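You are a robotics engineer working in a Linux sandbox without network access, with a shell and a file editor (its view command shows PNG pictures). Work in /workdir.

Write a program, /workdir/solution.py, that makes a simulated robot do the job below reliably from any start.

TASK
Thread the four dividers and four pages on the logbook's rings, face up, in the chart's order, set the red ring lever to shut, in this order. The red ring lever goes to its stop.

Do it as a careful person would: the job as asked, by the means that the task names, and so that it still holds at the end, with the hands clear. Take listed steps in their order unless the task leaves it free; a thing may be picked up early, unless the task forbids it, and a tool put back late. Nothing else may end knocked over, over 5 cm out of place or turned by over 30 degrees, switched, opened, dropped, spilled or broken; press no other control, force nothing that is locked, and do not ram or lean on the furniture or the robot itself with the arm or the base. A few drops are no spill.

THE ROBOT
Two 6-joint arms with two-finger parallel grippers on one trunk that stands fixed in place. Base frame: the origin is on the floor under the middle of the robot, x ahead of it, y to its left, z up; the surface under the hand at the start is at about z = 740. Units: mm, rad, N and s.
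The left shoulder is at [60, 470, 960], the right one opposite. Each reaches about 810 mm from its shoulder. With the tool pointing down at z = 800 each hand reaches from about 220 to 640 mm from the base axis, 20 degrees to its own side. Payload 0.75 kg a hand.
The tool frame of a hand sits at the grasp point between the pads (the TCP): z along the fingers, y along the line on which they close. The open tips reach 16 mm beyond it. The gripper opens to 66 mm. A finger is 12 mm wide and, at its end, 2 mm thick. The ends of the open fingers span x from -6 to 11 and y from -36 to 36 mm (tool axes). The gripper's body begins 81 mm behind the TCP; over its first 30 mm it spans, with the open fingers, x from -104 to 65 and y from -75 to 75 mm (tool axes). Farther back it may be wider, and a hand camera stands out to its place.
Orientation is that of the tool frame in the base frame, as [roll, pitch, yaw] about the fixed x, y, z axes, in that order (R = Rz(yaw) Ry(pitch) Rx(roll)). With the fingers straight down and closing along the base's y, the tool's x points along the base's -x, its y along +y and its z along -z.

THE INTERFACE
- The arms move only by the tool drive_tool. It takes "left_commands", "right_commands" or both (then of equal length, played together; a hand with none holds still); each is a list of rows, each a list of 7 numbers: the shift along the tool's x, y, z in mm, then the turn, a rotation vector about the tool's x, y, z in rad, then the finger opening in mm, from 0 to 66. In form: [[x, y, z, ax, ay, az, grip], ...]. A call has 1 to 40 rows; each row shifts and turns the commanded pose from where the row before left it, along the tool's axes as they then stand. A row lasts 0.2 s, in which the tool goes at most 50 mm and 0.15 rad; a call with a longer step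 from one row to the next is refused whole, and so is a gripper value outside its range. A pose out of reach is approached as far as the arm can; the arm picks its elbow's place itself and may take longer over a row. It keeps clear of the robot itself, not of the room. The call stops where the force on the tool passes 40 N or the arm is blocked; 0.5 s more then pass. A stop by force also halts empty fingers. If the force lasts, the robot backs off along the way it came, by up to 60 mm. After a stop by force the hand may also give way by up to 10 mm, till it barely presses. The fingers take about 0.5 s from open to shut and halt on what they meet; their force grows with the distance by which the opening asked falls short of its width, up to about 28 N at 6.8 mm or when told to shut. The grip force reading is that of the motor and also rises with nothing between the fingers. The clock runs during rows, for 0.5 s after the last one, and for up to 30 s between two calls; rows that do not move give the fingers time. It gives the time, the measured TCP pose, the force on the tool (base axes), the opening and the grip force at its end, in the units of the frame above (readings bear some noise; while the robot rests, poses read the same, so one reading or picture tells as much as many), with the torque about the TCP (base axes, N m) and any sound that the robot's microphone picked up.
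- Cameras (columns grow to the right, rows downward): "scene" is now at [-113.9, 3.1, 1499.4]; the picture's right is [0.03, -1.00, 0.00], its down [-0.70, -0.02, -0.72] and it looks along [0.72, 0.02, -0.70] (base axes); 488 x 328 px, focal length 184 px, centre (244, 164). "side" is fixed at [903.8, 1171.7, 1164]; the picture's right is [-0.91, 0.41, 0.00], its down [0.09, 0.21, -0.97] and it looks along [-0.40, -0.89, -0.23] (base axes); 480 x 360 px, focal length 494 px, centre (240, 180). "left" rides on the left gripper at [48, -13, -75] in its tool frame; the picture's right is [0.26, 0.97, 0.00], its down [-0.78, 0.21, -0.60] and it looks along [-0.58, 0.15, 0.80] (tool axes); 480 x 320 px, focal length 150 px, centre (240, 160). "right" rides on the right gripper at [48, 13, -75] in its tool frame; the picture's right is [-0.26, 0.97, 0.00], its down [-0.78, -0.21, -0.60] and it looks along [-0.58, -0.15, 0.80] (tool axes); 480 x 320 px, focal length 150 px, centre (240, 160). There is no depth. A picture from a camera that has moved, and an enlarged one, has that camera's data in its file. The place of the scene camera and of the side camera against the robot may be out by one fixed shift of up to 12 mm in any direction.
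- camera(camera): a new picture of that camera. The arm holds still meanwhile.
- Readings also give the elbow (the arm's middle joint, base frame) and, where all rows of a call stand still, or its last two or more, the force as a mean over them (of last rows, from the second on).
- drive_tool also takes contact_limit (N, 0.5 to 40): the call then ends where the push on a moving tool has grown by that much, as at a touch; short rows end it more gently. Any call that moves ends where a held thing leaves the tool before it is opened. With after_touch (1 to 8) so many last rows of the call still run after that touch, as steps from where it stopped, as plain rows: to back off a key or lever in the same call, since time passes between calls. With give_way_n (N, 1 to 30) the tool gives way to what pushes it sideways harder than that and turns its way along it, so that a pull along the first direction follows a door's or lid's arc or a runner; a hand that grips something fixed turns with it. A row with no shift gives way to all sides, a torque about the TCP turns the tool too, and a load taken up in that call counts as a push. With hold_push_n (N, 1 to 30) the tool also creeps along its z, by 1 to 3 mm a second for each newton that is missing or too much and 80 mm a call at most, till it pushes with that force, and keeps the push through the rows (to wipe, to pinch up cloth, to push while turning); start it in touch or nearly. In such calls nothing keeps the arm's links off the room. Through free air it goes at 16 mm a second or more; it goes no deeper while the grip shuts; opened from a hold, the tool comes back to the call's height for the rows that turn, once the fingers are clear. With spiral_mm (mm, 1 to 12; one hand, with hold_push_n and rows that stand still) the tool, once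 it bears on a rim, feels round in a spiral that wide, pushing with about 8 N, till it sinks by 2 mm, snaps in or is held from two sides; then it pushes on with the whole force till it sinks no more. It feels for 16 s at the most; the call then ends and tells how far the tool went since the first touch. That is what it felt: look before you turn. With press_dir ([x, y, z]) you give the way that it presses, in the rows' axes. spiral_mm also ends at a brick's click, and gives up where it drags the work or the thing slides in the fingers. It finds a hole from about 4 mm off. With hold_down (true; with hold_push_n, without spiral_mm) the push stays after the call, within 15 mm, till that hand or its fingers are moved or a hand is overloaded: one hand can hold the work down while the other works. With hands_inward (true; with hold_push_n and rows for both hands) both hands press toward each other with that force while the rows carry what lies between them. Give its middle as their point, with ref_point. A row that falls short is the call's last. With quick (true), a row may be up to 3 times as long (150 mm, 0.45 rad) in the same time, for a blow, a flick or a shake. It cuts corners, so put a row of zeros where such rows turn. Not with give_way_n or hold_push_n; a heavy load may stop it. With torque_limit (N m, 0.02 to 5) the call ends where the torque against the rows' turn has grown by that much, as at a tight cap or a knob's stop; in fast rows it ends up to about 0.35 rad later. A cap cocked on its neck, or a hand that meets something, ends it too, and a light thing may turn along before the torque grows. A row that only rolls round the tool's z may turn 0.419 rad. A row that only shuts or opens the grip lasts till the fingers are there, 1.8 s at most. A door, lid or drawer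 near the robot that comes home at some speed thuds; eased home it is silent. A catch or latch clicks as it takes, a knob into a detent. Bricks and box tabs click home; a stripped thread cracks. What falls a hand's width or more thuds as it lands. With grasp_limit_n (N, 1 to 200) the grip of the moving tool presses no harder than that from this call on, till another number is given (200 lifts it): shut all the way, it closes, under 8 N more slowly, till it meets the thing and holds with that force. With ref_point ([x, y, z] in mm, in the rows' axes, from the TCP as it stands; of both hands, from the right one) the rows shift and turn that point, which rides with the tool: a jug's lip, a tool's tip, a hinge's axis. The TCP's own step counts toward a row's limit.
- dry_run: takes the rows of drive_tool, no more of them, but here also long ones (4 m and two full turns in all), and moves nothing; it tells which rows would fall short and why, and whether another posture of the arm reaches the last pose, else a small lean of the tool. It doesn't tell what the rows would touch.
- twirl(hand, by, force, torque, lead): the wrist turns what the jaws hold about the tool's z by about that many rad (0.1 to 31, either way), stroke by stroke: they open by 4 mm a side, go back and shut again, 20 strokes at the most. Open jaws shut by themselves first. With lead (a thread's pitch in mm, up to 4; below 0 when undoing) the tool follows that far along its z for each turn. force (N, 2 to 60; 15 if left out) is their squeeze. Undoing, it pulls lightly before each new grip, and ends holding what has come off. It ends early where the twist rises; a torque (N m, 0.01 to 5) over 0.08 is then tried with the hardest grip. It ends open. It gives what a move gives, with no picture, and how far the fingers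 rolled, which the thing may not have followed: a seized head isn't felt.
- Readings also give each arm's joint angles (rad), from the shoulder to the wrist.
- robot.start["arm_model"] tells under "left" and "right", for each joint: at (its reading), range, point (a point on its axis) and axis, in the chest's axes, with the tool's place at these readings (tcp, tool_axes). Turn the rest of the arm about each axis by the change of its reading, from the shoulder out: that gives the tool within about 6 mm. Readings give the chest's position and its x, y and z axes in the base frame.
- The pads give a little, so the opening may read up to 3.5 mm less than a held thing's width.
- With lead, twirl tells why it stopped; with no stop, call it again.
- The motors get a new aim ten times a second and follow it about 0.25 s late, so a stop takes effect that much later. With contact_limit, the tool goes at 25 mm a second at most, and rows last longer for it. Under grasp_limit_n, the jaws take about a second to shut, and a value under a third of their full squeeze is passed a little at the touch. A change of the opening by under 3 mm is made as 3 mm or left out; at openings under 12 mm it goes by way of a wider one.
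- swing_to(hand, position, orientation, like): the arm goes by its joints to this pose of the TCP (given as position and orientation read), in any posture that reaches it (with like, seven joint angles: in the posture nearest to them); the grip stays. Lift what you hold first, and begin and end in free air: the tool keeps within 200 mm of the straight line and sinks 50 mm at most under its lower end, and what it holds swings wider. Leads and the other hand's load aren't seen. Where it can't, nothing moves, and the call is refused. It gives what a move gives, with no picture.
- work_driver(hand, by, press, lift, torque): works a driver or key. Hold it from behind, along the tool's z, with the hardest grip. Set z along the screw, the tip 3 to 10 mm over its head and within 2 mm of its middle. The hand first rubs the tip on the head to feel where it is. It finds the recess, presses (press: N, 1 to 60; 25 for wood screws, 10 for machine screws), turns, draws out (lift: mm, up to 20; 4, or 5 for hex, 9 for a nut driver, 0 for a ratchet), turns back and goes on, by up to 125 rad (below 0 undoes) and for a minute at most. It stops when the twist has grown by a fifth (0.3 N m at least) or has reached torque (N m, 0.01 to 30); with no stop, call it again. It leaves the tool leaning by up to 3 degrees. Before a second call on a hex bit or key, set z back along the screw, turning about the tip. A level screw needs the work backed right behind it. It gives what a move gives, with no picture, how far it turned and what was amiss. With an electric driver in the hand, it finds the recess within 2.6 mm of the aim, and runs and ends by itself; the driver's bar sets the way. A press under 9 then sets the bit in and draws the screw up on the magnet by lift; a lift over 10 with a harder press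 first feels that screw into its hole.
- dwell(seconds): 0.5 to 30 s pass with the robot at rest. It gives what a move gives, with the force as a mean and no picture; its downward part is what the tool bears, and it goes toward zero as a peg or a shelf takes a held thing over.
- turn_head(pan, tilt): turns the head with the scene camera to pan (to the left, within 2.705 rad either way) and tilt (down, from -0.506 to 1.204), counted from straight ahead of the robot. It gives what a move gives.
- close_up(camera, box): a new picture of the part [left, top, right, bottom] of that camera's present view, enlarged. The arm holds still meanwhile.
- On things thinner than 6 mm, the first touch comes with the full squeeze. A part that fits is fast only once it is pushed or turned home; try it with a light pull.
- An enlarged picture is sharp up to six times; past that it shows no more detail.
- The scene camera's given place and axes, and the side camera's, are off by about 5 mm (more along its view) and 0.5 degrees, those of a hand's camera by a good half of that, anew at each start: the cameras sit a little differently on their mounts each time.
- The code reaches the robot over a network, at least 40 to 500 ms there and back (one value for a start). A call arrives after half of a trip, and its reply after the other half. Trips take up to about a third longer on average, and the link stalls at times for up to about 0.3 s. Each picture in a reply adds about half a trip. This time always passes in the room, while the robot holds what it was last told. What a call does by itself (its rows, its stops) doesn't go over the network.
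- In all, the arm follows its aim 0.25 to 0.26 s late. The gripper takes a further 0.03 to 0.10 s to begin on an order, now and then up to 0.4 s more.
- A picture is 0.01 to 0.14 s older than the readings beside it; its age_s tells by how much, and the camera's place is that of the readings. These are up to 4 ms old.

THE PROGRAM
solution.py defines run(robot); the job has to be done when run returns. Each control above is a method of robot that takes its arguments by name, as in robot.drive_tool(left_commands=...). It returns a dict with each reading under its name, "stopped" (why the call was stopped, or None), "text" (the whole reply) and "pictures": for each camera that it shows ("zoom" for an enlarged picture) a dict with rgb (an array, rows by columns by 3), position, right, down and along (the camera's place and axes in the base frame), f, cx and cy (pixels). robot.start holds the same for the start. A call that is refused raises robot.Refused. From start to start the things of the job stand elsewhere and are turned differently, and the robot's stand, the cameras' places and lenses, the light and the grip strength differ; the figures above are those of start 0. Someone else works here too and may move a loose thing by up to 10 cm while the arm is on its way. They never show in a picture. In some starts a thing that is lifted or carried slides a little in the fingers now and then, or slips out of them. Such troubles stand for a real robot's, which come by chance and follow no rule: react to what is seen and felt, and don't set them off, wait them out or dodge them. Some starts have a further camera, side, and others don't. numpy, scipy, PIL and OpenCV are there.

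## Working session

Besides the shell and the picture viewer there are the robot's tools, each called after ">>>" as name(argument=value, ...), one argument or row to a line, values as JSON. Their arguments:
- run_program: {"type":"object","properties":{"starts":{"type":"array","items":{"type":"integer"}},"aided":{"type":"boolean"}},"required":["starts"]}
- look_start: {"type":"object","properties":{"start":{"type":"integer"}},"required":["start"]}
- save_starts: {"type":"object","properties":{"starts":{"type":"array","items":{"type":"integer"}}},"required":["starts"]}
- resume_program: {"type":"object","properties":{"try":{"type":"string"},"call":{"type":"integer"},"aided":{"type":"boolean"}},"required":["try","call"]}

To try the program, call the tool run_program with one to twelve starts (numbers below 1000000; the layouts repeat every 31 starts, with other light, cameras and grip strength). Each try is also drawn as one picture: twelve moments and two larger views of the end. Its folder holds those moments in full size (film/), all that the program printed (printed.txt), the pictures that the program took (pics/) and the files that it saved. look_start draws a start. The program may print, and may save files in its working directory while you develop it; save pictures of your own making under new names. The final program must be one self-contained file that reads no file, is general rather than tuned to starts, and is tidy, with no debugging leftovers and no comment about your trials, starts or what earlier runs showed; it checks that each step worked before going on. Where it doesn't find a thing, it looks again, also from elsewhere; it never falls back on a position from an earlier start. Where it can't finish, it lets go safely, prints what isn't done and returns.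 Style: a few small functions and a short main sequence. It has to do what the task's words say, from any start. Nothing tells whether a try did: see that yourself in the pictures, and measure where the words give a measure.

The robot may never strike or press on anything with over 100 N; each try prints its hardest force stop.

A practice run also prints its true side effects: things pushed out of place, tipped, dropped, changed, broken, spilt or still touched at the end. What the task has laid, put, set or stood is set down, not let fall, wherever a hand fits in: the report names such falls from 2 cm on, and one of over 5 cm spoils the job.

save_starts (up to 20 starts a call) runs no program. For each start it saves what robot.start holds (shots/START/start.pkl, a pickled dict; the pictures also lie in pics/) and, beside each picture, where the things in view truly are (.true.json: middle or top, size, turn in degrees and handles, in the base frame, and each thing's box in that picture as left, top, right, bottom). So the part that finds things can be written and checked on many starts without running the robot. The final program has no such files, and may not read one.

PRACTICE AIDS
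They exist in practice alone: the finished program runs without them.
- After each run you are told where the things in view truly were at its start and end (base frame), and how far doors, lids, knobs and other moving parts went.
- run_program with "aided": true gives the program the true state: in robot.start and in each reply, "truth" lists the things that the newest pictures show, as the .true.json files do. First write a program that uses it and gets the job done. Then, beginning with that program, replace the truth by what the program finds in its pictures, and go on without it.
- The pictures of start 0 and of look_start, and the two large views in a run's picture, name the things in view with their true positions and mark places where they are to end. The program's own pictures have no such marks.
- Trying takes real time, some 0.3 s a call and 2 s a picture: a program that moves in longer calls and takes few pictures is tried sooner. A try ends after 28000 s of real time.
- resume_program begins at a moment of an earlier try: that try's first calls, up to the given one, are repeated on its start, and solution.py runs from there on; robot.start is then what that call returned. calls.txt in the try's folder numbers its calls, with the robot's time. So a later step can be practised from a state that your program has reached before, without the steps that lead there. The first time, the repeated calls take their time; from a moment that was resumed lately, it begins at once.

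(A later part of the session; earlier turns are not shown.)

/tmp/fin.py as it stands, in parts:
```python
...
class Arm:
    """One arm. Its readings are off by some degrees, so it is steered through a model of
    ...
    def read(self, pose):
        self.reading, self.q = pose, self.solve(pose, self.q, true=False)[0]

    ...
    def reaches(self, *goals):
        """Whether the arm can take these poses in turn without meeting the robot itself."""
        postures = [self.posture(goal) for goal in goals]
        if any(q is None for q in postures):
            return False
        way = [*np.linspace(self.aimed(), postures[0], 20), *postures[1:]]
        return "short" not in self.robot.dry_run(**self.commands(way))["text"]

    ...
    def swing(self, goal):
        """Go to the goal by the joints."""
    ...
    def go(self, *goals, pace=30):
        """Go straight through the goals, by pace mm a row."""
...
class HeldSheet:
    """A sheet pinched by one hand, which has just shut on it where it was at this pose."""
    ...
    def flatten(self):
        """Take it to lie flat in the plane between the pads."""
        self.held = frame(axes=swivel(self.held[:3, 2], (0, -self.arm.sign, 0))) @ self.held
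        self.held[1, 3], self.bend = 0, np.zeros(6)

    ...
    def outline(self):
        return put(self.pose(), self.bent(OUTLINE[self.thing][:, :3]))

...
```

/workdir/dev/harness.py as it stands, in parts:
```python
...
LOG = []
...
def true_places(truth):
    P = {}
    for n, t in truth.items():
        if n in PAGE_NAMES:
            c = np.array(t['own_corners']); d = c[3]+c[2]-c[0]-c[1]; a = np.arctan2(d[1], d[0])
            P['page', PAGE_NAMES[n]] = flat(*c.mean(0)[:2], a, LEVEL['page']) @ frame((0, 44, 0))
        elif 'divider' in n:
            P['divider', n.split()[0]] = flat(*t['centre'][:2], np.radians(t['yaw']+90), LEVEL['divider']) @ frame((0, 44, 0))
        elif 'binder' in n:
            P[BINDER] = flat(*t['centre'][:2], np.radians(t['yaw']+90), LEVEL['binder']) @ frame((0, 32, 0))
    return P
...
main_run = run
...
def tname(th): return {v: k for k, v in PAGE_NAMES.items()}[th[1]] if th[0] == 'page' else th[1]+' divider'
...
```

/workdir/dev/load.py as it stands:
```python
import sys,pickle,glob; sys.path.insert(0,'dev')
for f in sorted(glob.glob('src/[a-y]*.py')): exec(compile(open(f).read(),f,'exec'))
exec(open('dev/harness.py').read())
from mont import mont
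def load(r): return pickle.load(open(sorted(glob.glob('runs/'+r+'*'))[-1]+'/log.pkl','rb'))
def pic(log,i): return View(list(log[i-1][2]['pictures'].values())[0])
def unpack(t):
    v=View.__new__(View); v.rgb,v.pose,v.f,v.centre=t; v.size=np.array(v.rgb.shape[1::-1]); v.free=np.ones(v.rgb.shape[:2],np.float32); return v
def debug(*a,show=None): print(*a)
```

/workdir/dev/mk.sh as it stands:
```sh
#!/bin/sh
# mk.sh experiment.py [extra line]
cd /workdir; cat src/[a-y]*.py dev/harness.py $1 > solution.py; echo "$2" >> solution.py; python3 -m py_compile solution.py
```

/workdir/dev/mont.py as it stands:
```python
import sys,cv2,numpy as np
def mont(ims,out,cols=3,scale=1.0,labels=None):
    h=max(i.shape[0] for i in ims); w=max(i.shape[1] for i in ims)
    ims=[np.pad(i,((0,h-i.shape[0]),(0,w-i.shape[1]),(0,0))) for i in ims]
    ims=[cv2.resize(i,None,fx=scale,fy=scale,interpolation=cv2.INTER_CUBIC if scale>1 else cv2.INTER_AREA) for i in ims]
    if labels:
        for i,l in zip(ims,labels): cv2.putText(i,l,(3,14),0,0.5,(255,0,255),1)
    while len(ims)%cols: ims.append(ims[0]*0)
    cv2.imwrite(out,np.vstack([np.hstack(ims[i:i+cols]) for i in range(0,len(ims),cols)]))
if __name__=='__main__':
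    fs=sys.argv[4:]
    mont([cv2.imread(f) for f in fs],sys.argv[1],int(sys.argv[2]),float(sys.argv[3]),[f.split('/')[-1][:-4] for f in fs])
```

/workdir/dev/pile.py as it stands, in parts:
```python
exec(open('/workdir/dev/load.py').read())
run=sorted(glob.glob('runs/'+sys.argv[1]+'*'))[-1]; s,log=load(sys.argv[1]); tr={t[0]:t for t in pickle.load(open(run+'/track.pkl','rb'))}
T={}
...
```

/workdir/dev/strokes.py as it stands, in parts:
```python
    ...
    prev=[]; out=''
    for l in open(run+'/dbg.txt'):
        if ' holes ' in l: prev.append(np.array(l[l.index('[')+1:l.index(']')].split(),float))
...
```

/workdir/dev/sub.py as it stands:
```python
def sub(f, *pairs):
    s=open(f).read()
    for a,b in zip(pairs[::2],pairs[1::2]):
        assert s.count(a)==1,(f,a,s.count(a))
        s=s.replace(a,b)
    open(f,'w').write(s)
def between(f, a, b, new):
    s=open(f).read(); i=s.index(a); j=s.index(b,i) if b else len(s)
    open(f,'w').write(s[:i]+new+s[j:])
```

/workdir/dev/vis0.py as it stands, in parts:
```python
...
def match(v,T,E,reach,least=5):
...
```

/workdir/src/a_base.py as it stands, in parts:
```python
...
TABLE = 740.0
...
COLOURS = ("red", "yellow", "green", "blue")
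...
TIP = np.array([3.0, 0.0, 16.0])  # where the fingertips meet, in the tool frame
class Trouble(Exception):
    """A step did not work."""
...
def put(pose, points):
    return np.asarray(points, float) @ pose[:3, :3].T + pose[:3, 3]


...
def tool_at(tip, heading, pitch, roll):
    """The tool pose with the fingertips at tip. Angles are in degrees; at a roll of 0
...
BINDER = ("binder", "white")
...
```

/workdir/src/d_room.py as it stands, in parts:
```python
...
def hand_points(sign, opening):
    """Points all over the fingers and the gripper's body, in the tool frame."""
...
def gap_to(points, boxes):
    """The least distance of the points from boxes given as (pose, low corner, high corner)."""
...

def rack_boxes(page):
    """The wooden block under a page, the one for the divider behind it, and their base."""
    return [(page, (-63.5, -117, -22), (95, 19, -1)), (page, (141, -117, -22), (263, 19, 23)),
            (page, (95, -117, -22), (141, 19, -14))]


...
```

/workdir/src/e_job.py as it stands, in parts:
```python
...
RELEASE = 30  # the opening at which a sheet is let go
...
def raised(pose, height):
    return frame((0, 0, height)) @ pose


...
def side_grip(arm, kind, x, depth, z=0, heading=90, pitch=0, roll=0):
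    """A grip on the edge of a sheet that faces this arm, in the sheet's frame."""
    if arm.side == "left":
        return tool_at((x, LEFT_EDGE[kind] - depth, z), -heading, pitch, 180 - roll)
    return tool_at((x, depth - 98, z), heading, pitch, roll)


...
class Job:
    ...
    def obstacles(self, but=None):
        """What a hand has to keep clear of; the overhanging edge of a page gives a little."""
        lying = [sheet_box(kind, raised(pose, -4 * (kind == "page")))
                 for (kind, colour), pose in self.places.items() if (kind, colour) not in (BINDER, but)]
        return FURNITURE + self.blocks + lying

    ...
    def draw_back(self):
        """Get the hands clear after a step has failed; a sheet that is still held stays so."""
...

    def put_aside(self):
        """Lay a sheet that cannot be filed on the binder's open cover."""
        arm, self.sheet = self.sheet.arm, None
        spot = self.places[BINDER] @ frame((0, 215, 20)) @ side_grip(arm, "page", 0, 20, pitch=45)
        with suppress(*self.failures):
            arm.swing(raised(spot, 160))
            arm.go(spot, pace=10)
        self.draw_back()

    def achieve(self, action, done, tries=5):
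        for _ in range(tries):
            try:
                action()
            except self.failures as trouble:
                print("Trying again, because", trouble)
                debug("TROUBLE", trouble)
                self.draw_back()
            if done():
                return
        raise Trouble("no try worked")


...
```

>>> run_program(
  starts=[3,2,17],
  aided=true,
)

```text
start 3: the program ran to its end; ended at 438 s after 284 calls; force stops 0; side effects: none; picture: runs/040_start3/film.png
truly, at the start (base frame, mm): blue divider middle [565.0, 286.0, 786.0], turned -91.0 degrees; shut down page middle [380.0, -254.0, 762.0], its own corners [[295.0, -204.0, 761.0], [294.0, -312.0, 762.0], [465.0, -312.0, 762.0], [465.0, -204.0, 762.0]], 100% lying open; green divider middle [558.0, -407.0, 786.0], turned -91.0 degrees; cameras page middle [380.0, 436.0, 762.0], its own corners [[295.0, 486.0, 761.0], [295.0, 378.0, 761.0], [465.0, 378.0, 762.0], [465.0, 486.0, 762.0]], 100% lying open; yellow divider middle [564.0, 455.0, 786.0], turned -87.0 degrees; batteries page middle [380.0, -388.0, 762.0], its own corners [[295.0, -338.0, 761.0], [295.0, -446.0, 761.0], [465.0, -446.0, 762.0], [465.0, -338.0, 762.0]], 100% lying open; red divider middle [569.0, -247.0, 786.0], turned -91.0 degrees; start up page middle [380.0, 302.0, 762.0], its own corners [[295.0, 352.0, 761.0], [295.0, 244.0, 761.0], [465.0, 244.0, 762.0], [465.0, 352.0, 762.0]], 100% lying open; logbook binder middle [510.0, -64.0, 756.0], turned -88.0 degrees; red ring lever middle [420.0, -3.0, 751.0], turned to 45.0 degrees (shut 0.0, open 45.0); logbook ring bow middle [507.0, 13.0, 774.0], turned to 45.0 degrees (shut 0.0, open 45.0); logbook spine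 middle [506.0, 39.0, 741.0], turned to -0.0 degrees (shut 90.0, open 0.0); logbook front cover middle [502.0, 141.0, 741.0], turned to -0.0 degrees (shut 90.0, open 0.0)
truly, at the end (base frame, mm): blue divider middle [506.0, -76.0, 744.0], turned -91.0 degrees; shut down page middle [312.0, -31.0, 741.0], its own corners [[214.0, -16.0, 738.0], [254.0, -116.0, 741.0], [412.0, -53.0, 741.0], [373.0, 47.0, 741.0]], 100% lying open; green divider middle [558.0, -407.0, 786.0], turned -91.0 degrees; cameras page middle [380.0, 436.0, 762.0], its own corners [[295.0, 486.0, 761.0], [295.0, 378.0, 761.0], [465.0, 378.0, 762.0], [465.0, 486.0, 762.0]], 100% lying open; yellow divider middle [564.0, 455.0, 786.0], turned -87.0 degrees; batteries page middle [380.0, -388.0, 762.0], its own corners [[295.0, -338.0, 761.0], [295.0, -446.0, 761.0], [465.0, -446.0, 762.0], [465.0, -338.0, 762.0]], 100% lying open; red divider middle [569.0, -247.0, 786.0], turned -91.0 degrees; start up page middle [380.0, 302.0, 762.0], its own corners [[295.0, 352.0, 761.0], [295.0, 244.0, 761.0], [465.0, 244.0, 762.0], [465.0, 352.0, 762.0]], 100% lying open; logbook binder middle [509.0, -64.0, 756.0], turned -88.0 degrees; red ring lever middle [420.0, -3.0, 751.0], turned to 45.0 degrees (shut 0.0, open 45.0)
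truly, parts that move: red ring lever turns from 0 (shut) to 45 (open) degrees: 45 at the start, 45 to 45 on the way, 45 at the end; logbook ring bow turns from 0 (shut) to 45 (open) degrees: 45 at the start, 45 to 45 on the way, 45 at the end; logbook spine turns from 90 (shut) to 0 (open) degrees: -0 at the start, -0 to -0 on the way, -0 at the end; logbook front cover turns from 90 (shut) to 0 (open) degrees: -0 at the start, -0 to -0 on the way, -0 at the end; hole punch lever turns from 0 (shut) to 16 (open) degrees: -0 at the start, -0 to -0 on the way, -0 at the end
stale divider 20
Trying again, because it is not where it was seen
stale binder 65
Trying again, because the binder has been moved
stale binder late 107
Trying again, because the binder is not where it was seen
Trying again, because the binder has been moved
stale page 222
Trying again, because it is not where it was seen
Trying again, because injected
Trying again, because injected
Trying again, because injected
Trying again, because injected
Stopped, because no try worked. Not done: the blue page, the green divider, the green page, the yellow divider, the yellow page, the red divider, the red page, the ring lever.

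start 2: the program ran to its end; ended at 842 s after 438 calls; force stops 0; side effects: none; picture: runs/040_start2/film.png
truly, at the start (base frame, mm): blue divider middle [564.0, 279.0, 786.0], turned -93.0 degrees; shut down page middle [380.0, -254.0, 762.0], its own corners [[294.0, -204.0, 761.0], [294.0, -312.0, 762.0], [465.0, -312.0, 762.0], [465.0, -204.0, 762.0]], 100% lying open; green divider middle [549.0, -412.0, 786.0], turned -92.0 degrees; cameras page middle [380.0, 436.0, 762.0], its own corners [[295.0, 486.0, 761.0], [295.0, 378.0, 761.0], [466.0, 378.0, 762.0], [466.0, 486.0, 762.0]], 100% lying open; yellow divider middle [566.0, 442.0, 786.0], turned -94.0 degrees; batteries page middle [380.0, -388.0, 762.0], its own corners [[294.0, -338.0, 761.0], [294.0, -446.0, 761.0], [465.0, -446.0, 762.0], [465.0, -338.0, 762.0]], 100% lying open; red divider middle [560.0, -251.0, 786.0], turned -90.0 degrees; start up page middle [380.0, 302.0, 762.0], its own corners [[295.0, 352.0, 761.0], [295.0, 244.0, 761.0], [466.0, 244.0, 762.0], [466.0, 352.0, 762.0]], 100% lying open; logbook binder middle [459.0, -68.0, 756.0], turned -94.0 degrees; red ring lever middle [377.0, 1.0, 751.0], turned to 45.0 degrees (shut 0.0, open 45.0); logbook front cover middle [472.0, 137.0, 741.0], turned to -0.0 degrees (shut 90.0, open 0.0); logbook ring bow middle [464.0, 9.0, 774.0], turned to 45.0 degrees (shut 0.0, open 45.0); logbook spine middle [466.0, 35.0, 741.0], turned to -0.0 degrees (shut 90.0, open 0.0)
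truly, at the end (base frame, mm): blue divider middle [457.0, -80.0, 744.0], turned -95.0 degrees; shut down page middle [458.0, -75.0, 745.0], its own corners [[376.0, -20.0, 745.0], [369.0, -127.0, 745.0], [540.0, -138.0, 745.0], [547.0, -30.0, 745.0]], 100% lying open; green divider middle [456.0, -82.0, 746.0], turned -94.0 degrees; cameras page middle [513.0, 121.0, 743.0], its own corners [[465.0, 208.0, 743.0], [410.0, 115.0, 743.0], [557.0, 27.0, 743.0], [612.0, 120.0, 740.0]], 100% lying open; yellow divider middle [566.0, 442.0, 786.0], turned -94.0 degrees; batteries page middle [380.0, -388.0, 762.0], its own corners [[294.0, -338.0, 761.0], [294.0, -446.0, 761.0], [465.0, -446.0, 762.0], [465.0, -338.0, 762.0]], 100% lying open; red divider middle [560.0, -251.0, 786.0], turned -90.0 degrees; start up page middle [380.0, 302.0, 762.0], its own corners [[295.0, 352.0, 761.0], [295.0, 244.0, 761.0], [466.0, 244.0, 762.0], [466.0, 352.0, 762.0]], 100% lying open; logbook binder middle [459.0, -69.0, 756.0], turned -94.0 degrees; red ring lever middle [377.0, 1.0, 751.0], turned to 45.0 degrees (shut 0.0, open 45.0)
truly, parts that move: red ring lever turns from 0 (shut) to 45 (open) degrees: 45 at the start, 45 to 45 on the way, 45 at the end; logbook front cover turns from 90 (shut) to 0 (open) degrees: -0 at the start, -0 to -0 on the way, -0 at the end; logbook ring bow turns from 0 (shut) to 45 (open) degrees: 45 at the start, 45 to 45 on the way, 45 at the end; logbook spine turns from 90 (shut) to 0 (open) degrees: -0 at the start, -0 to -0 on the way, -0 at the end; hole punch lever turns from 0 (shut) to 16 (open) degrees: -0 at the start, -0 to -0 on the way, -0 at the end
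stale divider 20
Trying again, because it is not where it was seen
stale binder 63
Trying again, because the binder has been moved
stale binder late 105
Trying again, because the binder is not where it was seen
Trying again, because the binder has been moved
stale page 220
Trying again, because it is not where it was seen
Trying again, because injected
Trying again, because injected
Trying again, because injected
Trying again, because injected
Trying again, because injected
Stopped, because no try worked. Not done: the green page, the yellow divider, the yellow page, the red divider, the red page, the ring lever.

start 17: the program ran to its end; ended at 581 s after 359 calls; force stops 0; side effects: none; picture: runs/040_start17/film.png
truly, at the start (base frame, mm): blue divider middle [510.0, 231.0, 786.0], turned -83.0 degrees; shut down page middle [330.0, -304.0, 762.0], its own corners [[244.0, -254.0, 761.0], [244.0, -362.0, 762.0], [415.0, -362.0, 762.0], [415.0, -254.0, 762.0]], 100% lying open; green divider middle [507.0, -453.0, 786.0], turned -92.0 degrees; cameras page middle [330.0, 386.0, 762.0], its own corners [[245.0, 436.0, 761.0], [245.0, 328.0, 761.0], [416.0, 328.0, 762.0], [416.0, 436.0, 762.0]], 100% lying open; yellow divider middle [512.0, 400.0, 786.0], turned -89.0 degrees; batteries page middle [330.0, -438.0, 762.0], its own corners [[244.0, -388.0, 761.0], [244.0, -496.0, 761.0], [415.0, -496.0, 762.0], [415.0, -388.0, 762.0]], 100% lying open; red divider middle [506.0, -287.0, 786.0], turned -86.0 degrees; start up page middle [330.0, 252.0, 762.0], its own corners [[245.0, 302.0, 761.0], [245.0, 194.0, 761.0], [416.0, 194.0, 762.0], [416.0, 302.0, 762.0]], 100% lying open; logbook binder middle [440.0, -111.0, 756.0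], turned -88.0 degrees; red ring lever middle [351.0, -51.0, 751.0], turned to 45.0 degrees (shut 0.0, open 45.0); logbook ring bow middle [437.0, -35.0, 774.0], turned to 45.0 degrees (shut 0.0, open 45.0); logbook front cover middle [432.0, 94.0, 741.0], turned to -0.0 degrees (shut 90.0, open 0.0); logbook spine middle [436.0, -9.0, 741.0], turned to -0.0 degrees (shut 90.0, open 0.0)
truly, at the end (base frame, mm): blue divider middle [409.0, -131.0, 744.0], turned -90.0 degrees; shut down page middle [409.0, -125.0, 745.0], its own corners [[323.0, -76.0, 745.0], [324.0, -184.0, 748.0], [495.0, -182.0, 744.0], [494.0, -74.0, 745.0]], 100% lying open; green divider middle [462.0, 93.0, 746.0], turned -17.0 degrees; cameras page middle [330.0, 386.0, 762.0], its own corners [[245.0, 436.0, 761.0], [245.0, 328.0, 761.0], [416.0, 328.0, 762.0], [416.0, 436.0, 762.0]], 100% lying open; yellow divider middle [512.0, 400.0, 786.0], turned -89.0 degrees; batteries page middle [330.0, -438.0, 762.0], its own corners [[244.0, -388.0, 761.0], [244.0, -496.0, 761.0], [415.0, -496.0, 762.0], [415.0, -388.0, 762.0]], 100% lying open; red divider middle [506.0, -287.0, 786.0], turned -86.0 degrees; start up page middle [330.0, 252.0, 762.0], its own corners [[245.0, 302.0, 761.0], [245.0, 194.0, 761.0], [416.0, 194.0, 762.0], [416.0, 302.0, 762.0]], 100% lying open; logbook binder middle [409.0, -119.0, 756.0], turned -89.0 degrees; red ring lever middle [321.0, -56.0, 751.0], turned to 45.0 degrees (shut 0.0, open 45.0); box file middle [755.0, -550.0, 920.0], turned -90.0 degrees
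truly, parts that move: red ring lever turns from 0 (shut) to 45 (open) degrees: 45 at the start, 45 to 45 on the way, 45 at the end; logbook ring bow turns from 0 (shut) to 45 (open) degrees: 45 at the start, 45 to 45 on the way, 45 at the end; logbook front cover turns from 90 (shut) to 0 (open) degrees: -0 at the start, -0.1 to 0.2 on the way, -0 at the end; logbook spine turns from 90 (shut) to 0 (open) degrees: -0 at the start, -0 to 10 on the way, -0 at the end; hole punch lever turns from 0 (shut) to 16 (open) degrees: -0 at the start, -0 to -0 on the way, -0 at the end
stale divider 20
Trying again, because it is not where it was seen
stale binder 64
Trying again, because the binder has been moved
stale binder late 107
Trying again, because the binder is not where it was seen
Trying again, because the binder has been moved
stale page 206
Trying again, because it is not where it was seen
Trying again, because injected
Trying again, because injected
Trying again, because injected
Trying again, because injected
Trying again, because injected
Stopped, because no try worked. Not done: the green divider, the green page, the yellow divider, the yellow page, the red divider, the red page, the ring lever.
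```

```bash
cd /workdir && python3 - <<'E'
exec(open('dev/load.py').read())
for run in ('runs/040_start3','runs/040_start17'):
    s,log=pickle.load(open(run+'/log.pkl','rb'))
    tr=pickle.load(open(run+'/track.pkl','rb'))
    print(run)
    for n,side,pose,op,err,pl in tr[-9:]:
        r=log[n-1][2]
        print(n,side,put(inv(pl[BINDER])@pose,TIP),op,r[side+'_force'],r[side+'_width'],r['stopped'], (inv(pl[BINDER])@pose)[:3,2]*10)
    last=None
    for i,(n,k,r) in enumerate(log):
        for t in r.get('truth',[]):
            if t['name']=='logbook binder' and t['centre']!=last: last=t['centre']; print(i+1,last)
E
```

```text
runs/040_start3
272 left [-157.5  506.5  317.2] 66 [-4.0, 0.1, -3.4] 66.0 None [ -0.3   0.  -10. ]
273 left [-156.5  506.3  284.8] 66 [3.4, -0.9, 2.6] 66.0 None [ -0.2   0.  -10. ]
275 right [-146.3  -17.9  270.7] 0 [1.3, 0.6, -3.8] 1.3 None [ 0.   7.8 -6.2]
276 right [-145.1  -16.1  257.5] 0 [0.4, -0.4, 2.5] 1.3 None [ 0.3  8.  -6. ]
278 left [-157.6  506.6  316.4] 66 [-3.6, 0.2, -3.5] 66.0 None [ -0.3   0.  -10. ]
279 left [-156.7  506.1  282.2] 66 [3.8, 0.6, 2.0] 66.0 None [ -0.3   0.  -10. ]
281 right [-145.3  -16.2  254.7] 30 [-2.1, -0.9, 1.1] 30.2 None [ 0.2  8.  -6. ]
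282 right [-145.   -46.2  260.5] 30 [5.3, 4.2, -1.4] 30.2 None [ 0.1  7.9 -6.2]
283 right [-184.1 -428.4  280. ] 66 [4.9, 1.2, 1.1] 66.0 None [ -0.2   0.  -10. ]
1 [510.0, -64.0, 756.0]
187 [509.0, -64.0, 756.0]
runs/040_start17
348 right [-81.7  14.9 285.4] 0 [-3.2, -3.2, -2.7] 0.3 None [-0.1  4.6 -8.9]
349 right [-80.1  16.9 262. ] 0 [2.4, 2.6, 1.7] 0.3 None [ 0.1  4.8 -8.8]
351 right [ -3.4 133.6 168.8] 0 [-6.4, -6.0, -0.6] 0.3 None [-0.2  6.9 -7.2]
352 right [49.8 93.5 30.9] 0 [2.1, -31.1, 20.7] 8.2 None [ 0.8  7.  -7.1]
353 left [-89.8 550.8 318.6] 66 [-3.7, 0.0, -3.5] 66.0 None [ -0.3   0.  -10. ]
354 left [-89.  552.2 286.5] 66 [4.3, 0.0, 2.4] 66.0 None [ -0.2   0.  -10. ]
356 right [ 11.4 128.3  25.8] 30 [1.2, -6.3, 12.4] 29.0 None [ 0.2  7.1 -7. ]
357 right [  8.3  96.1 159.7] 30 [-0.6, -0.1, -3.5] 30.0 None [-0.1  6.8 -7.3]
358 right [-121.3 -386.5  281.8] 66 [4.2, -0.3, 2.1] 66.0 None [ -0.2   0.  -10. ]
1 [440.0, -111.0, 756.0]
352 [442.0, -111.0, 756.0]
356 [422.0, -101.0, 769.0]
357 [409.0, -119.0, 756.0]
```

View /workdir/runs/040_start17/film.png

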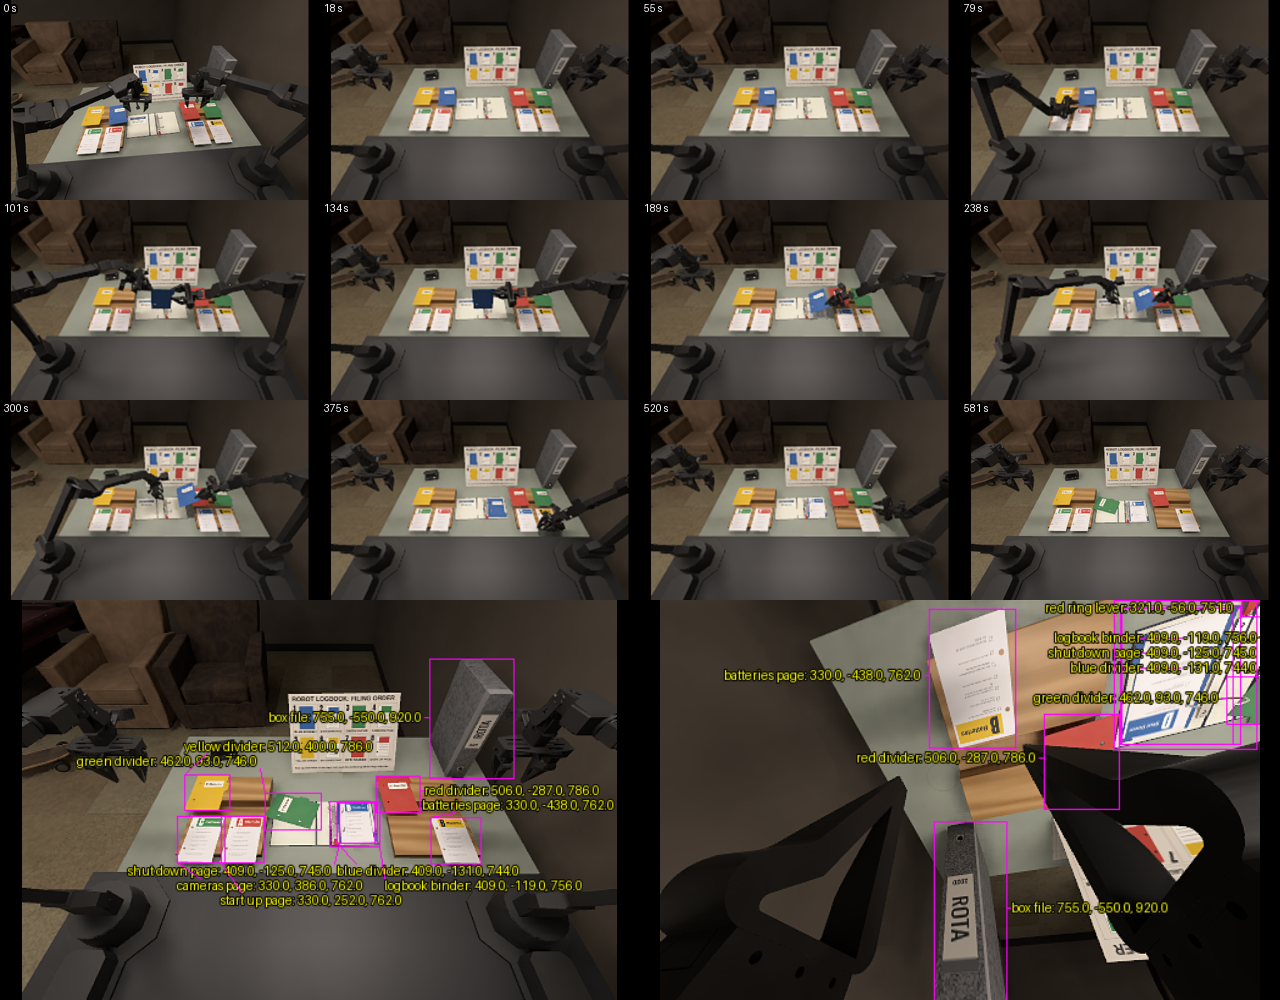

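```bash
cd /workdir && python3 - <<'E'
exec(open('dev/sub.py').read())
f='src/e_job.py'
s=open(f).read()
a=s.index("    def put_aside(self):"); b=s.index("    def achieve(self")
s=s[:a]+'''    def free_spot(self):
        """A pose in which the held sheet's far edge just rests on the table, clear of everything else."""
        arm = self.sheet.arm
        self.sheet.flatten()
        hand, edges = np.concatenate(hand_points(arm.sign, RELEASE)), put(inv(arm.pose), self.sheet.outline())
        boxes = self.obstacles() + [rings_box(self.places[BINDER])]
        for pitch, x, y in product((15, 20, 25, 35), (340, 410), range(-200, 251, 25)):
            spot = tool_at((x, y, 0), -90 * arm.sign, pitch, 90 + 90 * arm.sign)
            spot = raised(spot, TABLE + 5 - put(spot, edges)[:, 2].min())
            room = min(gap_to(put(spot, edges), boxes), gap_to(put(spot, hand), boxes) - 15)
            if room > 2 and arm.reaches(raised(spot, 140), spot):
                return spot
        raise Trouble("there is no free spot")

    def put_aside(self):
        """Set down a sheet that cannot be filed."""
        with suppress(*self.failures):
            spot = self.free_spot()
            self.sheet.arm.swing(raised(spot, 140))
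            self.sheet.arm.go(spot, pace=10)
            self.sheet = None
        self.draw_back()

'''+s[b:]
open(f,'w').write(s)
sub('src/d_room.py','''def rack_boxes(page):''','''def rings_box(binder):
    return binder, (-100, -10, 0), (70, 60, 55)


def rack_boxes(page):''')
E
cat > dev/t_spot.py <<'E'
exec(open('dev/load.py').read())
import json
def debug(*a,**k): pass
start,log=pickle.load(open('runs/040_start3/log.pkl','rb'))
class R:
    start=start; Refused=KeyError
    def dry_run(s,**k): return {'text':''}
job=Job.__new__(Job); job.left,job.right=Arm(R(),'left'),Arm(R(),'right')
for st in range(31):
    J=json.load(open(glob.glob(f'shots/{st}/**/*scene*.true.json',recursive=True)[0])); J=J if isinstance(J,list) else J.get('things',J)
    job.places=true_places({t['name']:t for t in J}); job.blocks=[b for c in COLOURS for b in rack_boxes(job.places['page',c])]
    out=[]
    for arm in (job.left,job.right):
        for g in ((0,20,0,90),(-60,20,0,90),(-74,12,0,30)):
            S=HeldSheet(('divider','red'),arm,arm.pose@inv(side_grip(arm,'divider',*g))); job.sheet=S
            try: sp=job.free_spot(); out.append(str((put(sp,TIP)-(0,0,TABLE)).round().astype(int).tolist()).replace(' ',''))
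            except Trouble: out.append('NONE')
    print(st,*out)
E
python3 dev/t_spot.py
```

```text
0 [340,75,61] [340,75,61] [340,150,85] [340,-200,61] [340,-200,61] [340,-75,114]
1 [340,125,61] [340,125,61] [340,0,85] [340,-200,61] [340,-200,61] [340,-200,85]
2 [340,125,61] [340,125,61] [340,0,85] [340,-200,61] [340,-200,61] [340,-200,85]
3 [340,-75,46] [340,-75,46] [340,0,70] [340,50,46] [340,50,46] [340,-50,70]
4 [340,125,61] [340,125,61] [340,200,85] [340,-200,61] [340,-200,61] [340,-200,85]
5 [340,125,61] [340,125,61] [340,200,85] [340,-200,61] [340,-175,61] [340,-200,85]
6 [340,150,61] [340,150,61] [340,225,85] [340,-200,61] [340,-200,61] [340,-200,85]
7 [340,100,61] [340,100,61] [340,0,85] [340,-200,61] [340,-200,61] [340,-25,85]
8 [340,100,61] [340,125,61] [340,175,85] [340,-200,61] [340,-200,61] [340,-25,85]
9 [340,100,61] [340,100,61] [340,175,85] [340,-200,61] [340,-200,61] [340,-50,114]
10 [340,0,61] [340,0,61] [340,100,85] NONE NONE [340,-150,114]
11 [340,125,61] [340,125,61] [340,200,85] [340,-200,61] [340,-175,61] [340,-200,85]
12 [340,-75,46] [340,-75,46] [340,0,70] [340,50,46] [340,50,46] [340,-50,70]
13 [340,50,61] [340,50,61] [340,125,85] [340,-200,61] [340,-200,61] [340,-75,70]
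14 [340,125,61] [340,125,61] [340,0,85] [340,-200,61] [340,-200,61] [340,-200,85]
15 [340,75,61] [340,75,61] [340,150,85] [340,-200,61] [340,-200,61] [340,-100,114]
16 [340,-75,46] [340,-75,46] [340,0,70] [340,50,46] [340,50,46] [340,-50,70]
17 [340,75,61] [340,75,61] [340,150,85] [340,-200,61] [340,-200,61] [340,-75,114]
18 [340,-100,61] [340,-100,61] [340,0,70] [340,-200,61] [340,-200,61] [340,-25,70]
19 [340,-100,61] [340,-100,61] [340,0,70] [340,-200,61] [340,-200,61] [340,-25,70]
20 [340,0,61] [340,0,61] [340,100,85] NONE NONE [340,-150,114]
21 [340,75,61] [340,75,61] [340,150,85] [340,-200,61] [340,-200,61] [340,-100,114]
22 [340,-75,46] [340,-75,46] [340,0,70] [340,50,46] [340,50,46] [340,-50,70]
23 [340,-100,46] [340,-100,46] [340,150,85] [340,-200,61] [340,-200,61] [340,-50,70]
24 [340,125,61] [340,125,61] [340,175,85] [340,-200,61] [340,-200,61] [340,-50,114]
25 [340,125,61] [340,125,61] [340,200,85] [340,-200,61] [340,-200,61] [340,-50,114]
26 [340,-50,46] [340,-100,61] [340,0,70] [340,25,46] [340,75,46] [340,-50,70]
27 [340,75,61] [340,75,61] [340,150,85] [340,-200,61] [340,-200,61] [340,-100,114]
28 [340,125,61] [340,125,61] [340,200,85] [340,-200,61] [340,-200,61] [340,-200,114]
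29 [340,0,61] [340,0,61] [340,100,85] NONE NONE [340,-150,114]
30 [340,125,61] [340,125,61] [340,200,85] [340,-200,61] [340,-200,61] [340,-200,114]
```

```bash
cd /workdir && python3 - <<'E'
exec(open('dev/sub.py').read())
f='src/e_job.py'
sub(f,"product((15, 20, 25, 35), (340, 410), range(-200, 251, 25))","product((15, 20, 25, 35, 45), (340, 410), range(-300, 251, 25))")
sub(f,"TABLE + 5 - put(spot, edges)","TABLE + self.pile + 5 - put(spot, edges)")
E
python3 dev/t_spot.py | grep -c NONE
cat > dev/e17.py <<'E'
SNAP = False
def lever_snap(job, goal): pass
_hand_over, _thread, _achieve = Job.hand_over, Job.thread, Job.achieve
def mode(job): x = job.places[BINDER][0, 3]; return 0 if x > 490 else 1 if x > 450 else 2 if x > 430 else 3
def hand_over(self):
    if self.sheet.thing == [('page', 'blue'), ('divider', 'blue'), ('divider', 'green'), None][mode(self)]: raise Trouble('injected')
    _hand_over(self)
def thread(self):
    if mode(self) == 3: raise Trouble('injected')
    _thread(self)
Job.hand_over, Job.thread = hand_over, thread
Job.achieve = lambda self, a, d: _achieve(self, a, d, 1)
def exp(robot):
    main_run(robot)
    print('forces', [round(max(norm(r['left_force']), norm(r['right_force']))) for n, k, r in LOG[-12:] if n == 'drive_tool'])
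E
sh dev/mk.sh dev/e17.py
```

```text
0Traceback (most recent call last):
  File "/workdir/dev/t_spot.py", line 16, in <module>
    try: sp=job.free_spot(); out.append(str((put(sp,TIP)-(0,0,TABLE)).round().astype(int).tolist()).replace(' ',''))
            ~~~~~~~~~~~~~^^
  File "src/e_job.py", line 347, in free_spot
    spot = raised(spot, TABLE + self.pile + 5 - put(spot, edges)[:, 2].min())
                                ^^^^^^^^^
AttributeError: 'Job' object has no attribute 'pile'. Did you mean: 'file'?
```

>>> run_program(
  starts=[3,2,17,10],
  aided=true,
)

```text
start 3: the program ran to its end; ended at 172 s after 106 calls; force stops 0; side effects: none; picture: runs/041_start3/film.png
truly, at the start (base frame, mm): blue divider middle [565.0, 286.0, 786.0], turned -91.0 degrees; shut down page middle [380.0, -254.0, 762.0], its own corners [[295.0, -204.0, 761.0], [294.0, -312.0, 762.0], [465.0, -312.0, 762.0], [465.0, -204.0, 762.0]], 100% lying open; green divider middle [558.0, -407.0, 786.0], turned -91.0 degrees; cameras page middle [380.0, 436.0, 762.0], its own corners [[295.0, 486.0, 761.0], [295.0, 378.0, 761.0], [465.0, 378.0, 762.0], [465.0, 486.0, 762.0]], 100% lying open; yellow divider middle [564.0, 455.0, 786.0], turned -87.0 degrees; batteries page middle [380.0, -388.0, 762.0], its own corners [[295.0, -338.0, 761.0], [295.0, -446.0, 761.0], [465.0, -446.0, 762.0], [465.0, -338.0, 762.0]], 100% lying open; red divider middle [569.0, -247.0, 786.0], turned -91.0 degrees; start up page middle [380.0, 302.0, 762.0], its own corners [[295.0, 352.0, 761.0], [295.0, 244.0, 761.0], [465.0, 244.0, 762.0], [465.0, 352.0, 762.0]], 100% lying open; logbook binder middle [510.0, -64.0, 756.0], turned -88.0 degrees; red ring lever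 middle [420.0, -3.0, 751.0], turned to 45.0 degrees (shut 0.0, open 45.0); logbook ring bow middle [507.0, 13.0, 774.0], turned to 45.0 degrees (shut 0.0, open 45.0); logbook spine middle [506.0, 39.0, 741.0], turned to -0.0 degrees (shut 90.0, open 0.0); logbook front cover middle [502.0, 141.0, 741.0], turned to -0.0 degrees (shut 90.0, open 0.0)
truly, at the end (base frame, mm): blue divider middle [507.0, -75.0, 744.0], turned -90.0 degrees; shut down page middle [373.0, 42.0, 747.0], its own corners [[274.0, 37.0, 740.0], [334.0, -53.0, 744.0], [476.0, 40.0, 750.0], [417.0, 130.0, 744.0]], 100% lying open; green divider middle [558.0, -407.0, 786.0], turned -91.0 degrees; cameras page middle [380.0, 436.0, 762.0], its own corners [[295.0, 486.0, 761.0], [295.0, 378.0, 761.0], [465.0, 378.0, 762.0], [465.0, 486.0, 762.0]], 100% lying open; yellow divider middle [564.0, 455.0, 786.0], turned -87.0 degrees; batteries page middle [380.0, -388.0, 762.0], its own corners [[295.0, -338.0, 761.0], [295.0, -446.0, 761.0], [465.0, -446.0, 762.0], [465.0, -338.0, 762.0]], 100% lying open; red divider middle [569.0, -247.0, 786.0], turned -91.0 degrees; start up page middle [380.0, 302.0, 762.0], its own corners [[295.0, 352.0, 761.0], [295.0, 244.0, 761.0], [465.0, 244.0, 762.0], [465.0, 352.0, 762.0]], 100% lying open; logbook binder middle [510.0, -63.0, 756.0], turned -88.0 degrees; red ring lever middle [421.0, -2.0, 751.0], turned to 45.0 degrees (shut 0.0, open 45.0)
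truly, parts that move: red ring lever turns from 0 (shut) to 45 (open) degrees: 45 at the start, 45 to 45 on the way, 45 at the end; logbook ring bow turns from 0 (shut) to 45 (open) degrees: 45 at the start, 45 to 45 on the way, 45 at the end; logbook spine turns from 90 (shut) to 0 (open) degrees: -0 at the start, -0 to -0 on the way, -0 at the end; logbook front cover turns from 90 (shut) to 0 (open) degrees: -0 at the start, -0 to -0 on the way, -0 at the end; hole punch lever turns from 0 (shut) to 16 (open) degrees: -0 at the start, -0 to -0 on the way, -0 at the end
Trying again, because injected
Stopped, because no try worked. Not done: the blue page, the green divider, the green page, the yellow divider, the yellow page, the red divider, the red page, the ring lever.
forces [5, 2, 5, 5, 5, 5, 3, 3]

start 2: the program ran to its end; ended at 95 s after 48 calls; force stops 0; side effects: none; picture: runs/041_start2/film.png
truly, at the start (base frame, mm): blue divider middle [564.0, 279.0, 786.0], turned -93.0 degrees; shut down page middle [380.0, -254.0, 762.0], its own corners [[294.0, -204.0, 761.0], [294.0, -312.0, 762.0], [465.0, -312.0, 762.0], [465.0, -204.0, 762.0]], 100% lying open; green divider middle [549.0, -412.0, 786.0], turned -92.0 degrees; cameras page middle [380.0, 436.0, 762.0], its own corners [[295.0, 486.0, 761.0], [295.0, 378.0, 761.0], [466.0, 378.0, 762.0], [466.0, 486.0, 762.0]], 100% lying open; yellow divider middle [566.0, 442.0, 786.0], turned -94.0 degrees; batteries page middle [380.0, -388.0, 762.0], its own corners [[294.0, -338.0, 761.0], [294.0, -446.0, 761.0], [465.0, -446.0, 762.0], [465.0, -338.0, 762.0]], 100% lying open; red divider middle [560.0, -251.0, 786.0], turned -90.0 degrees; start up page middle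 [380.0, 302.0, 762.0], its own corners [[295.0, 352.0, 761.0], [295.0, 244.0, 761.0], [466.0, 244.0, 762.0], [466.0, 352.0, 762.0]], 100% lying open; logbook binder middle [459.0, -68.0, 756.0], turned -94.0 degrees; red ring lever middle [377.0, 1.0, 751.0], turned to 45.0 degrees (shut 0.0, open 45.0); logbook front cover middle [472.0, 137.0, 741.0], turned to -0.0 degrees (shut 90.0, open 0.0); logbook ring bow middle [464.0, 9.0, 774.0], turned to 45.0 degrees (shut 0.0, open 45.0); logbook spine middle [466.0, 35.0, 741.0], turned to -0.0 degrees (shut 90.0, open 0.0)
truly, at the end (base frame, mm): blue divider middle [333.0, -68.0, 749.0], turned -151.0 degrees; shut down page middle [380.0, -254.0, 762.0], its own corners [[294.0, -204.0, 761.0], [294.0, -312.0, 762.0], [465.0, -312.0, 762.0], [465.0, -204.0, 762.0]], 100% lying open; green divider middle [549.0, -412.0, 786.0], turned -92.0 degrees; cameras page middle [380.0, 436.0, 762.0], its own corners [[295.0, 486.0, 761.0], [295.0, 378.0, 761.0], [466.0, 378.0, 762.0], [466.0, 486.0, 762.0]], 100% lying open; yellow divider middle [566.0, 442.0, 786.0], turned -94.0 degrees; batteries page middle [380.0, -388.0, 762.0], its own corners [[294.0, -338.0, 761.0], [294.0, -446.0, 761.0], [465.0, -446.0, 762.0], [465.0, -338.0, 762.0]], 100% lying open; red divider middle [560.0, -251.0, 786.0], turned -90.0 degrees; start up page middle [380.0, 302.0, 762.0], its own corners [[295.0, 352.0, 761.0], [295.0, 244.0, 761.0], [466.0, 244.0, 762.0], [466.0, 352.0, 762.0]], 100% lying open; logbook binder middle [459.0, -68.0, 756.0], turned -94.0 degrees; red ring lever middle [377.0, 1.0, 751.0], turned to 45.0 degrees (shut 0.0, open 45.0)
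truly, parts that move: red ring lever turns from 0 (shut) to 45 (open) degrees: 45 at the start, 45 to 45 on the way, 45 at the end; logbook front cover turns from 90 (shut) to 0 (open) degrees: -0 at the start, -0 to -0 on the way, -0 at the end; logbook ring bow turns from 0 (shut) to 45 (open) degrees: 45 at the start, 45 to 45 on the way, 45 at the end; logbook spine turns from 90 (shut) to 0 (open) degrees: -0 at the start, -0 to -0 on the way, -0 at the end; hole punch lever turns from 0 (shut) to 16 (open) degrees: -0 at the start, -0 to -0 on the way, -0 at the end
Trying again, because injected
Stopped, because no try worked. Not done: the blue divider, the blue page, the green divider, the green page, the yellow divider, the yellow page, the red divider, the red page, the ring lever.
forces [8, 2, 6, 2, 4, 3, 5, 3]

start 17: the program ran to its end; ended at 292 s after 174 calls; force stops 0; side effects: none; picture: runs/041_start17/film.png
truly, at the start (base frame, mm): blue divider middle [510.0, 231.0, 786.0], turned -83.0 degrees; shut down page middle [330.0, -304.0, 762.0], its own corners [[244.0, -254.0, 761.0], [244.0, -362.0, 762.0], [415.0, -362.0, 762.0], [415.0, -254.0, 762.0]], 100% lying open; green divider middle [507.0, -453.0, 786.0], turned -92.0 degrees; cameras page middle [330.0, 386.0, 762.0], its own corners [[245.0, 436.0, 761.0], [245.0, 328.0, 761.0], [416.0, 328.0, 762.0], [416.0, 436.0, 762.0]], 100% lying open; yellow divider middle [512.0, 400.0, 786.0], turned -89.0 degrees; batteries page middle [330.0, -438.0, 762.0], its own corners [[244.0, -388.0, 761.0], [244.0, -496.0, 761.0], [415.0, -496.0, 762.0], [415.0, -388.0, 762.0]], 100% lying open; red divider middle [506.0, -287.0, 786.0], turned -86.0 degrees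; start up page middle [330.0, 252.0, 762.0], its own corners [[245.0, 302.0, 761.0], [245.0, 194.0, 761.0], [416.0, 194.0, 762.0], [416.0, 302.0, 762.0]], 100% lying open; logbook binder middle [440.0, -111.0, 756.0], turned -88.0 degrees; red ring lever middle [351.0, -51.0, 751.0], turned to 45.0 degrees (shut 0.0, open 45.0); logbook ring bow middle [437.0, -35.0, 774.0], turned to 45.0 degrees (shut 0.0, open 45.0); logbook front cover middle [432.0, 94.0, 741.0], turned to -0.0 degrees (shut 90.0, open 0.0); logbook spine middle [436.0, -9.0, 741.0], turned to -0.0 degrees (shut 90.0, open 0.0)
truly, at the end (base frame, mm): blue divider middle [440.0, -122.0, 744.0], turned -89.0 degrees; shut down page middle [439.0, -119.0, 745.0], its own corners [[354.0, -68.0, 745.0], [354.0, -175.0, 752.0], [524.0, -177.0, 745.0], [525.0, -69.0, 745.0]], 100% lying open; green divider middle [338.0, -243.0, 763.0], turned -33.0 degrees; cameras page middle [330.0, 386.0, 762.0], its own corners [[245.0, 436.0, 761.0], [245.0, 328.0, 761.0], [416.0, 328.0, 762.0], [416.0, 436.0, 762.0]], 100% lying open; yellow divider middle [512.0, 400.0, 786.0], turned -89.0 degrees; batteries page middle [330.0, -438.0, 762.0], its own corners [[244.0, -388.0, 761.0], [244.0, -496.0, 761.0], [415.0, -496.0, 762.0], [415.0, -388.0, 762.0]], 100% lying open; red divider middle [506.0, -287.0, 786.0], turned -86.0 degrees; start up page middle [330.0, 252.0, 762.0], its own corners [[245.0, 302.0, 761.0], [245.0, 194.0, 761.0], [416.0, 194.0, 762.0], [416.0, 302.0, 762.0]], 100% lying open; logbook binder middle [441.0, -110.0, 756.0], turned -88.0 degrees; red ring lever middle [351.0, -50.0, 751.0], turned to 45.0 degrees (shut 0.0, open 45.0); box file middle [755.0, -550.0, 920.0],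 turned -90.0 degrees
truly, parts that move: red ring lever turns from 0 (shut) to 45 (open) degrees: 45 at the start, 45 to 45 on the way, 45 at the end; logbook ring bow turns from 0 (shut) to 45 (open) degrees: 45 at the start, 45 to 45 on the way, 45 at the end; logbook front cover turns from 90 (shut) to 0 (open) degrees: -0 at the start, -0 to -0 on the way, -0 at the end; logbook spine turns from 90 (shut) to 0 (open) degrees: -0 at the start, -0 to -0 on the way, -0 at the end; hole punch lever turns from 0 (shut) to 16 (open) degrees: -0 at the start, -0 to -0 on the way, -0 at the end
Trying again, because injected
Stopped, because no try worked. Not done: the green divider, the green page, the yellow divider, the yellow page, the red divider, the red page, the ring lever.
forces [8, 6, 2, 4, 3, 4, 3, 4]

start 10: the program ran to its end; ended at 115 s after 69 calls; force stops 0; side effects: none; picture: runs/041_start10/film.png
truly, at the start (base frame, mm): blue divider middle [548.0, 171.0, 786.0], turned -85.0 degrees; shut down page middle [380.0, -354.0, 762.0], its own corners [[295.0, -304.0, 761.0], [294.0, -412.0, 762.0], [465.0, -412.0, 762.0], [465.0, -304.0, 762.0]], 100% lying open; green divider middle [545.0, -516.0, 786.0], turned -88.0 degrees; cameras page middle [380.0, 336.0, 762.0], its own corners [[295.0, 386.0, 761.0], [295.0, 278.0, 761.0], [465.0, 278.0, 762.0], [465.0, 386.0, 762.0]], 100% lying open; yellow divider middle [560.0, 341.0, 786.0], turned -96.0 degrees; batteries page middle [380.0, -488.0, 762.0], its own corners [[295.0, -438.0, 761.0], [295.0, -546.0, 761.0], [465.0, -546.0, 762.0], [465.0, -438.0, 762.0]], 100% lying open; red divider middle [568.0, -350.0, 786.0], turned -90.0 degrees; start up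 page middle [380.0, 202.0, 762.0], its own corners [[295.0, 252.0, 761.0], [295.0, 144.0, 761.0], [465.0, 144.0, 762.0], [465.0, 252.0, 762.0]], 100% lying open; logbook binder middle [418.0, -182.0, 756.0], turned -91.0 degrees; red ring lever middle [333.0, -116.0, 751.0], turned to 45.0 degrees (shut 0.0, open 45.0); logbook front cover middle [423.0, 23.0, 741.0], turned to -0.0 degrees (shut 90.0, open 0.0); logbook ring bow middle [420.0, -105.0, 774.0], turned to 45.0 degrees (shut 0.0, open 45.0); logbook spine middle [421.0, -79.0, 741.0], turned to -0.0 degrees (shut 90.0, open 0.0)
truly, at the end (base frame, mm): blue divider middle [381.0, -280.0, 760.0], turned -88.0 degrees; shut down page middle [380.0, -354.0, 762.0], its own corners [[295.0, -304.0, 761.0], [294.0, -412.0, 762.0], [465.0, -412.0, 762.0], [465.0, -304.0, 762.0]], 100% lying open; green divider middle [545.0, -516.0, 786.0], turned -88.0 degrees; cameras page middle [380.0, 336.0, 762.0], its own corners [[295.0, 386.0, 761.0], [295.0, 278.0, 761.0], [465.0, 278.0, 762.0], [465.0, 386.0, 762.0]], 100% lying open; yellow divider middle [560.0, 341.0, 786.0], turned -96.0 degrees; batteries page middle [380.0, -488.0, 762.0], its own corners [[295.0, -438.0, 761.0], [295.0, -546.0, 761.0], [465.0, -546.0, 762.0], [465.0, -438.0, 762.0]], 100% lying open; red divider middle [568.0, -350.0, 786.0], turned -90.0 degrees; start up page middle [380.0, 202.0, 762.0], its own corners [[295.0, 252.0, 761.0], [295.0, 144.0, 761.0], [465.0, 144.0, 762.0], [465.0, 252.0, 762.0]], 100% lying open; logbook binder middle [418.0, -182.0, 756.0], turned -91.0 degrees; red ring lever middle [333.0, -116.0, 751.0], turned to 45.0 degrees (shut 0.0, open 45.0)
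truly, parts that move: red ring lever turns from 0 (shut) to 45 (open) degrees: 45 at the start, 45 to 45 on the way, 45 at the end; logbook front cover turns from 90 (shut) to 0 (open) degrees: -0 at the start, -0 to -0 on the way, -0 at the end; logbook ring bow turns from 0 (shut) to 45 (open) degrees: 45 at the start, 45 to 45 on the way, 45 at the end; logbook spine turns from 90 (shut) to 0 (open) degrees: -0 at the start, -0 to -0 on the way, -0 at the end; hole punch lever turns from 0 (shut) to 16 (open) degrees: -0 at the start, -0 to -0 on the way, -0 at the end
Trying again, because injected
Stopped, because no try worked. Not done: the blue divider, the blue page, the green divider, the green page, the yellow divider, the yellow page, the red divider, the red page, the ring lever.
forces [4, 6, 2, 5, 4, 2, 3, 3]
```

```bash
cd /workdir && cat > dev/curl.py <<'E'
exec(open('dev/load.py').read())
import re
for run in sorted(sum([glob.glob('runs/'+a+'*') for a in sys.argv[1:]],[])):
    s,log=pickle.load(open(run+'/log.pkl','rb')); out=[]; grip={}
    for l in open(run+'/dbg.txt'):
        m=re.match(r"(\d+) grip \('page', '(\w+)'\) (\(.*\) \d+)",l)
        if m: grip[m[2]]=m[3].replace(' ','')
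        m=re.match(r"(\d+) check \('page', '(\w+)'\)",l)
        if m and m[2] in grip:
            T={t['name']:t for t in log[int(m[1])-1][2]['truth']}; t=T.get(tname(('page',m[2])))
            if t and t['centre'][2]<758:
                z=np.array(t['own_corners'])[:,2]; out.append(f"{m[2][0]}{grip[m[2]]} {''.join(str(int(v)) for v in z-z.min())}/{int(t['centre'][2]-z.min())}")
    print(run[5:],*out,sep='  ')
E
python3 dev/curl.py 038 040 041
```

```text
038_start10342
038_start1266
038_start155109
038_start2387
038_start31036
038_start372013
038_start620356
038_start930022
040_start17  b(90,60,15)34 0300/0
040_start2  b(66,44,30)34 0000/0
040_start3
041_start10
041_start17  b(90,60,15)34 0700/0
041_start2
041_start3
```

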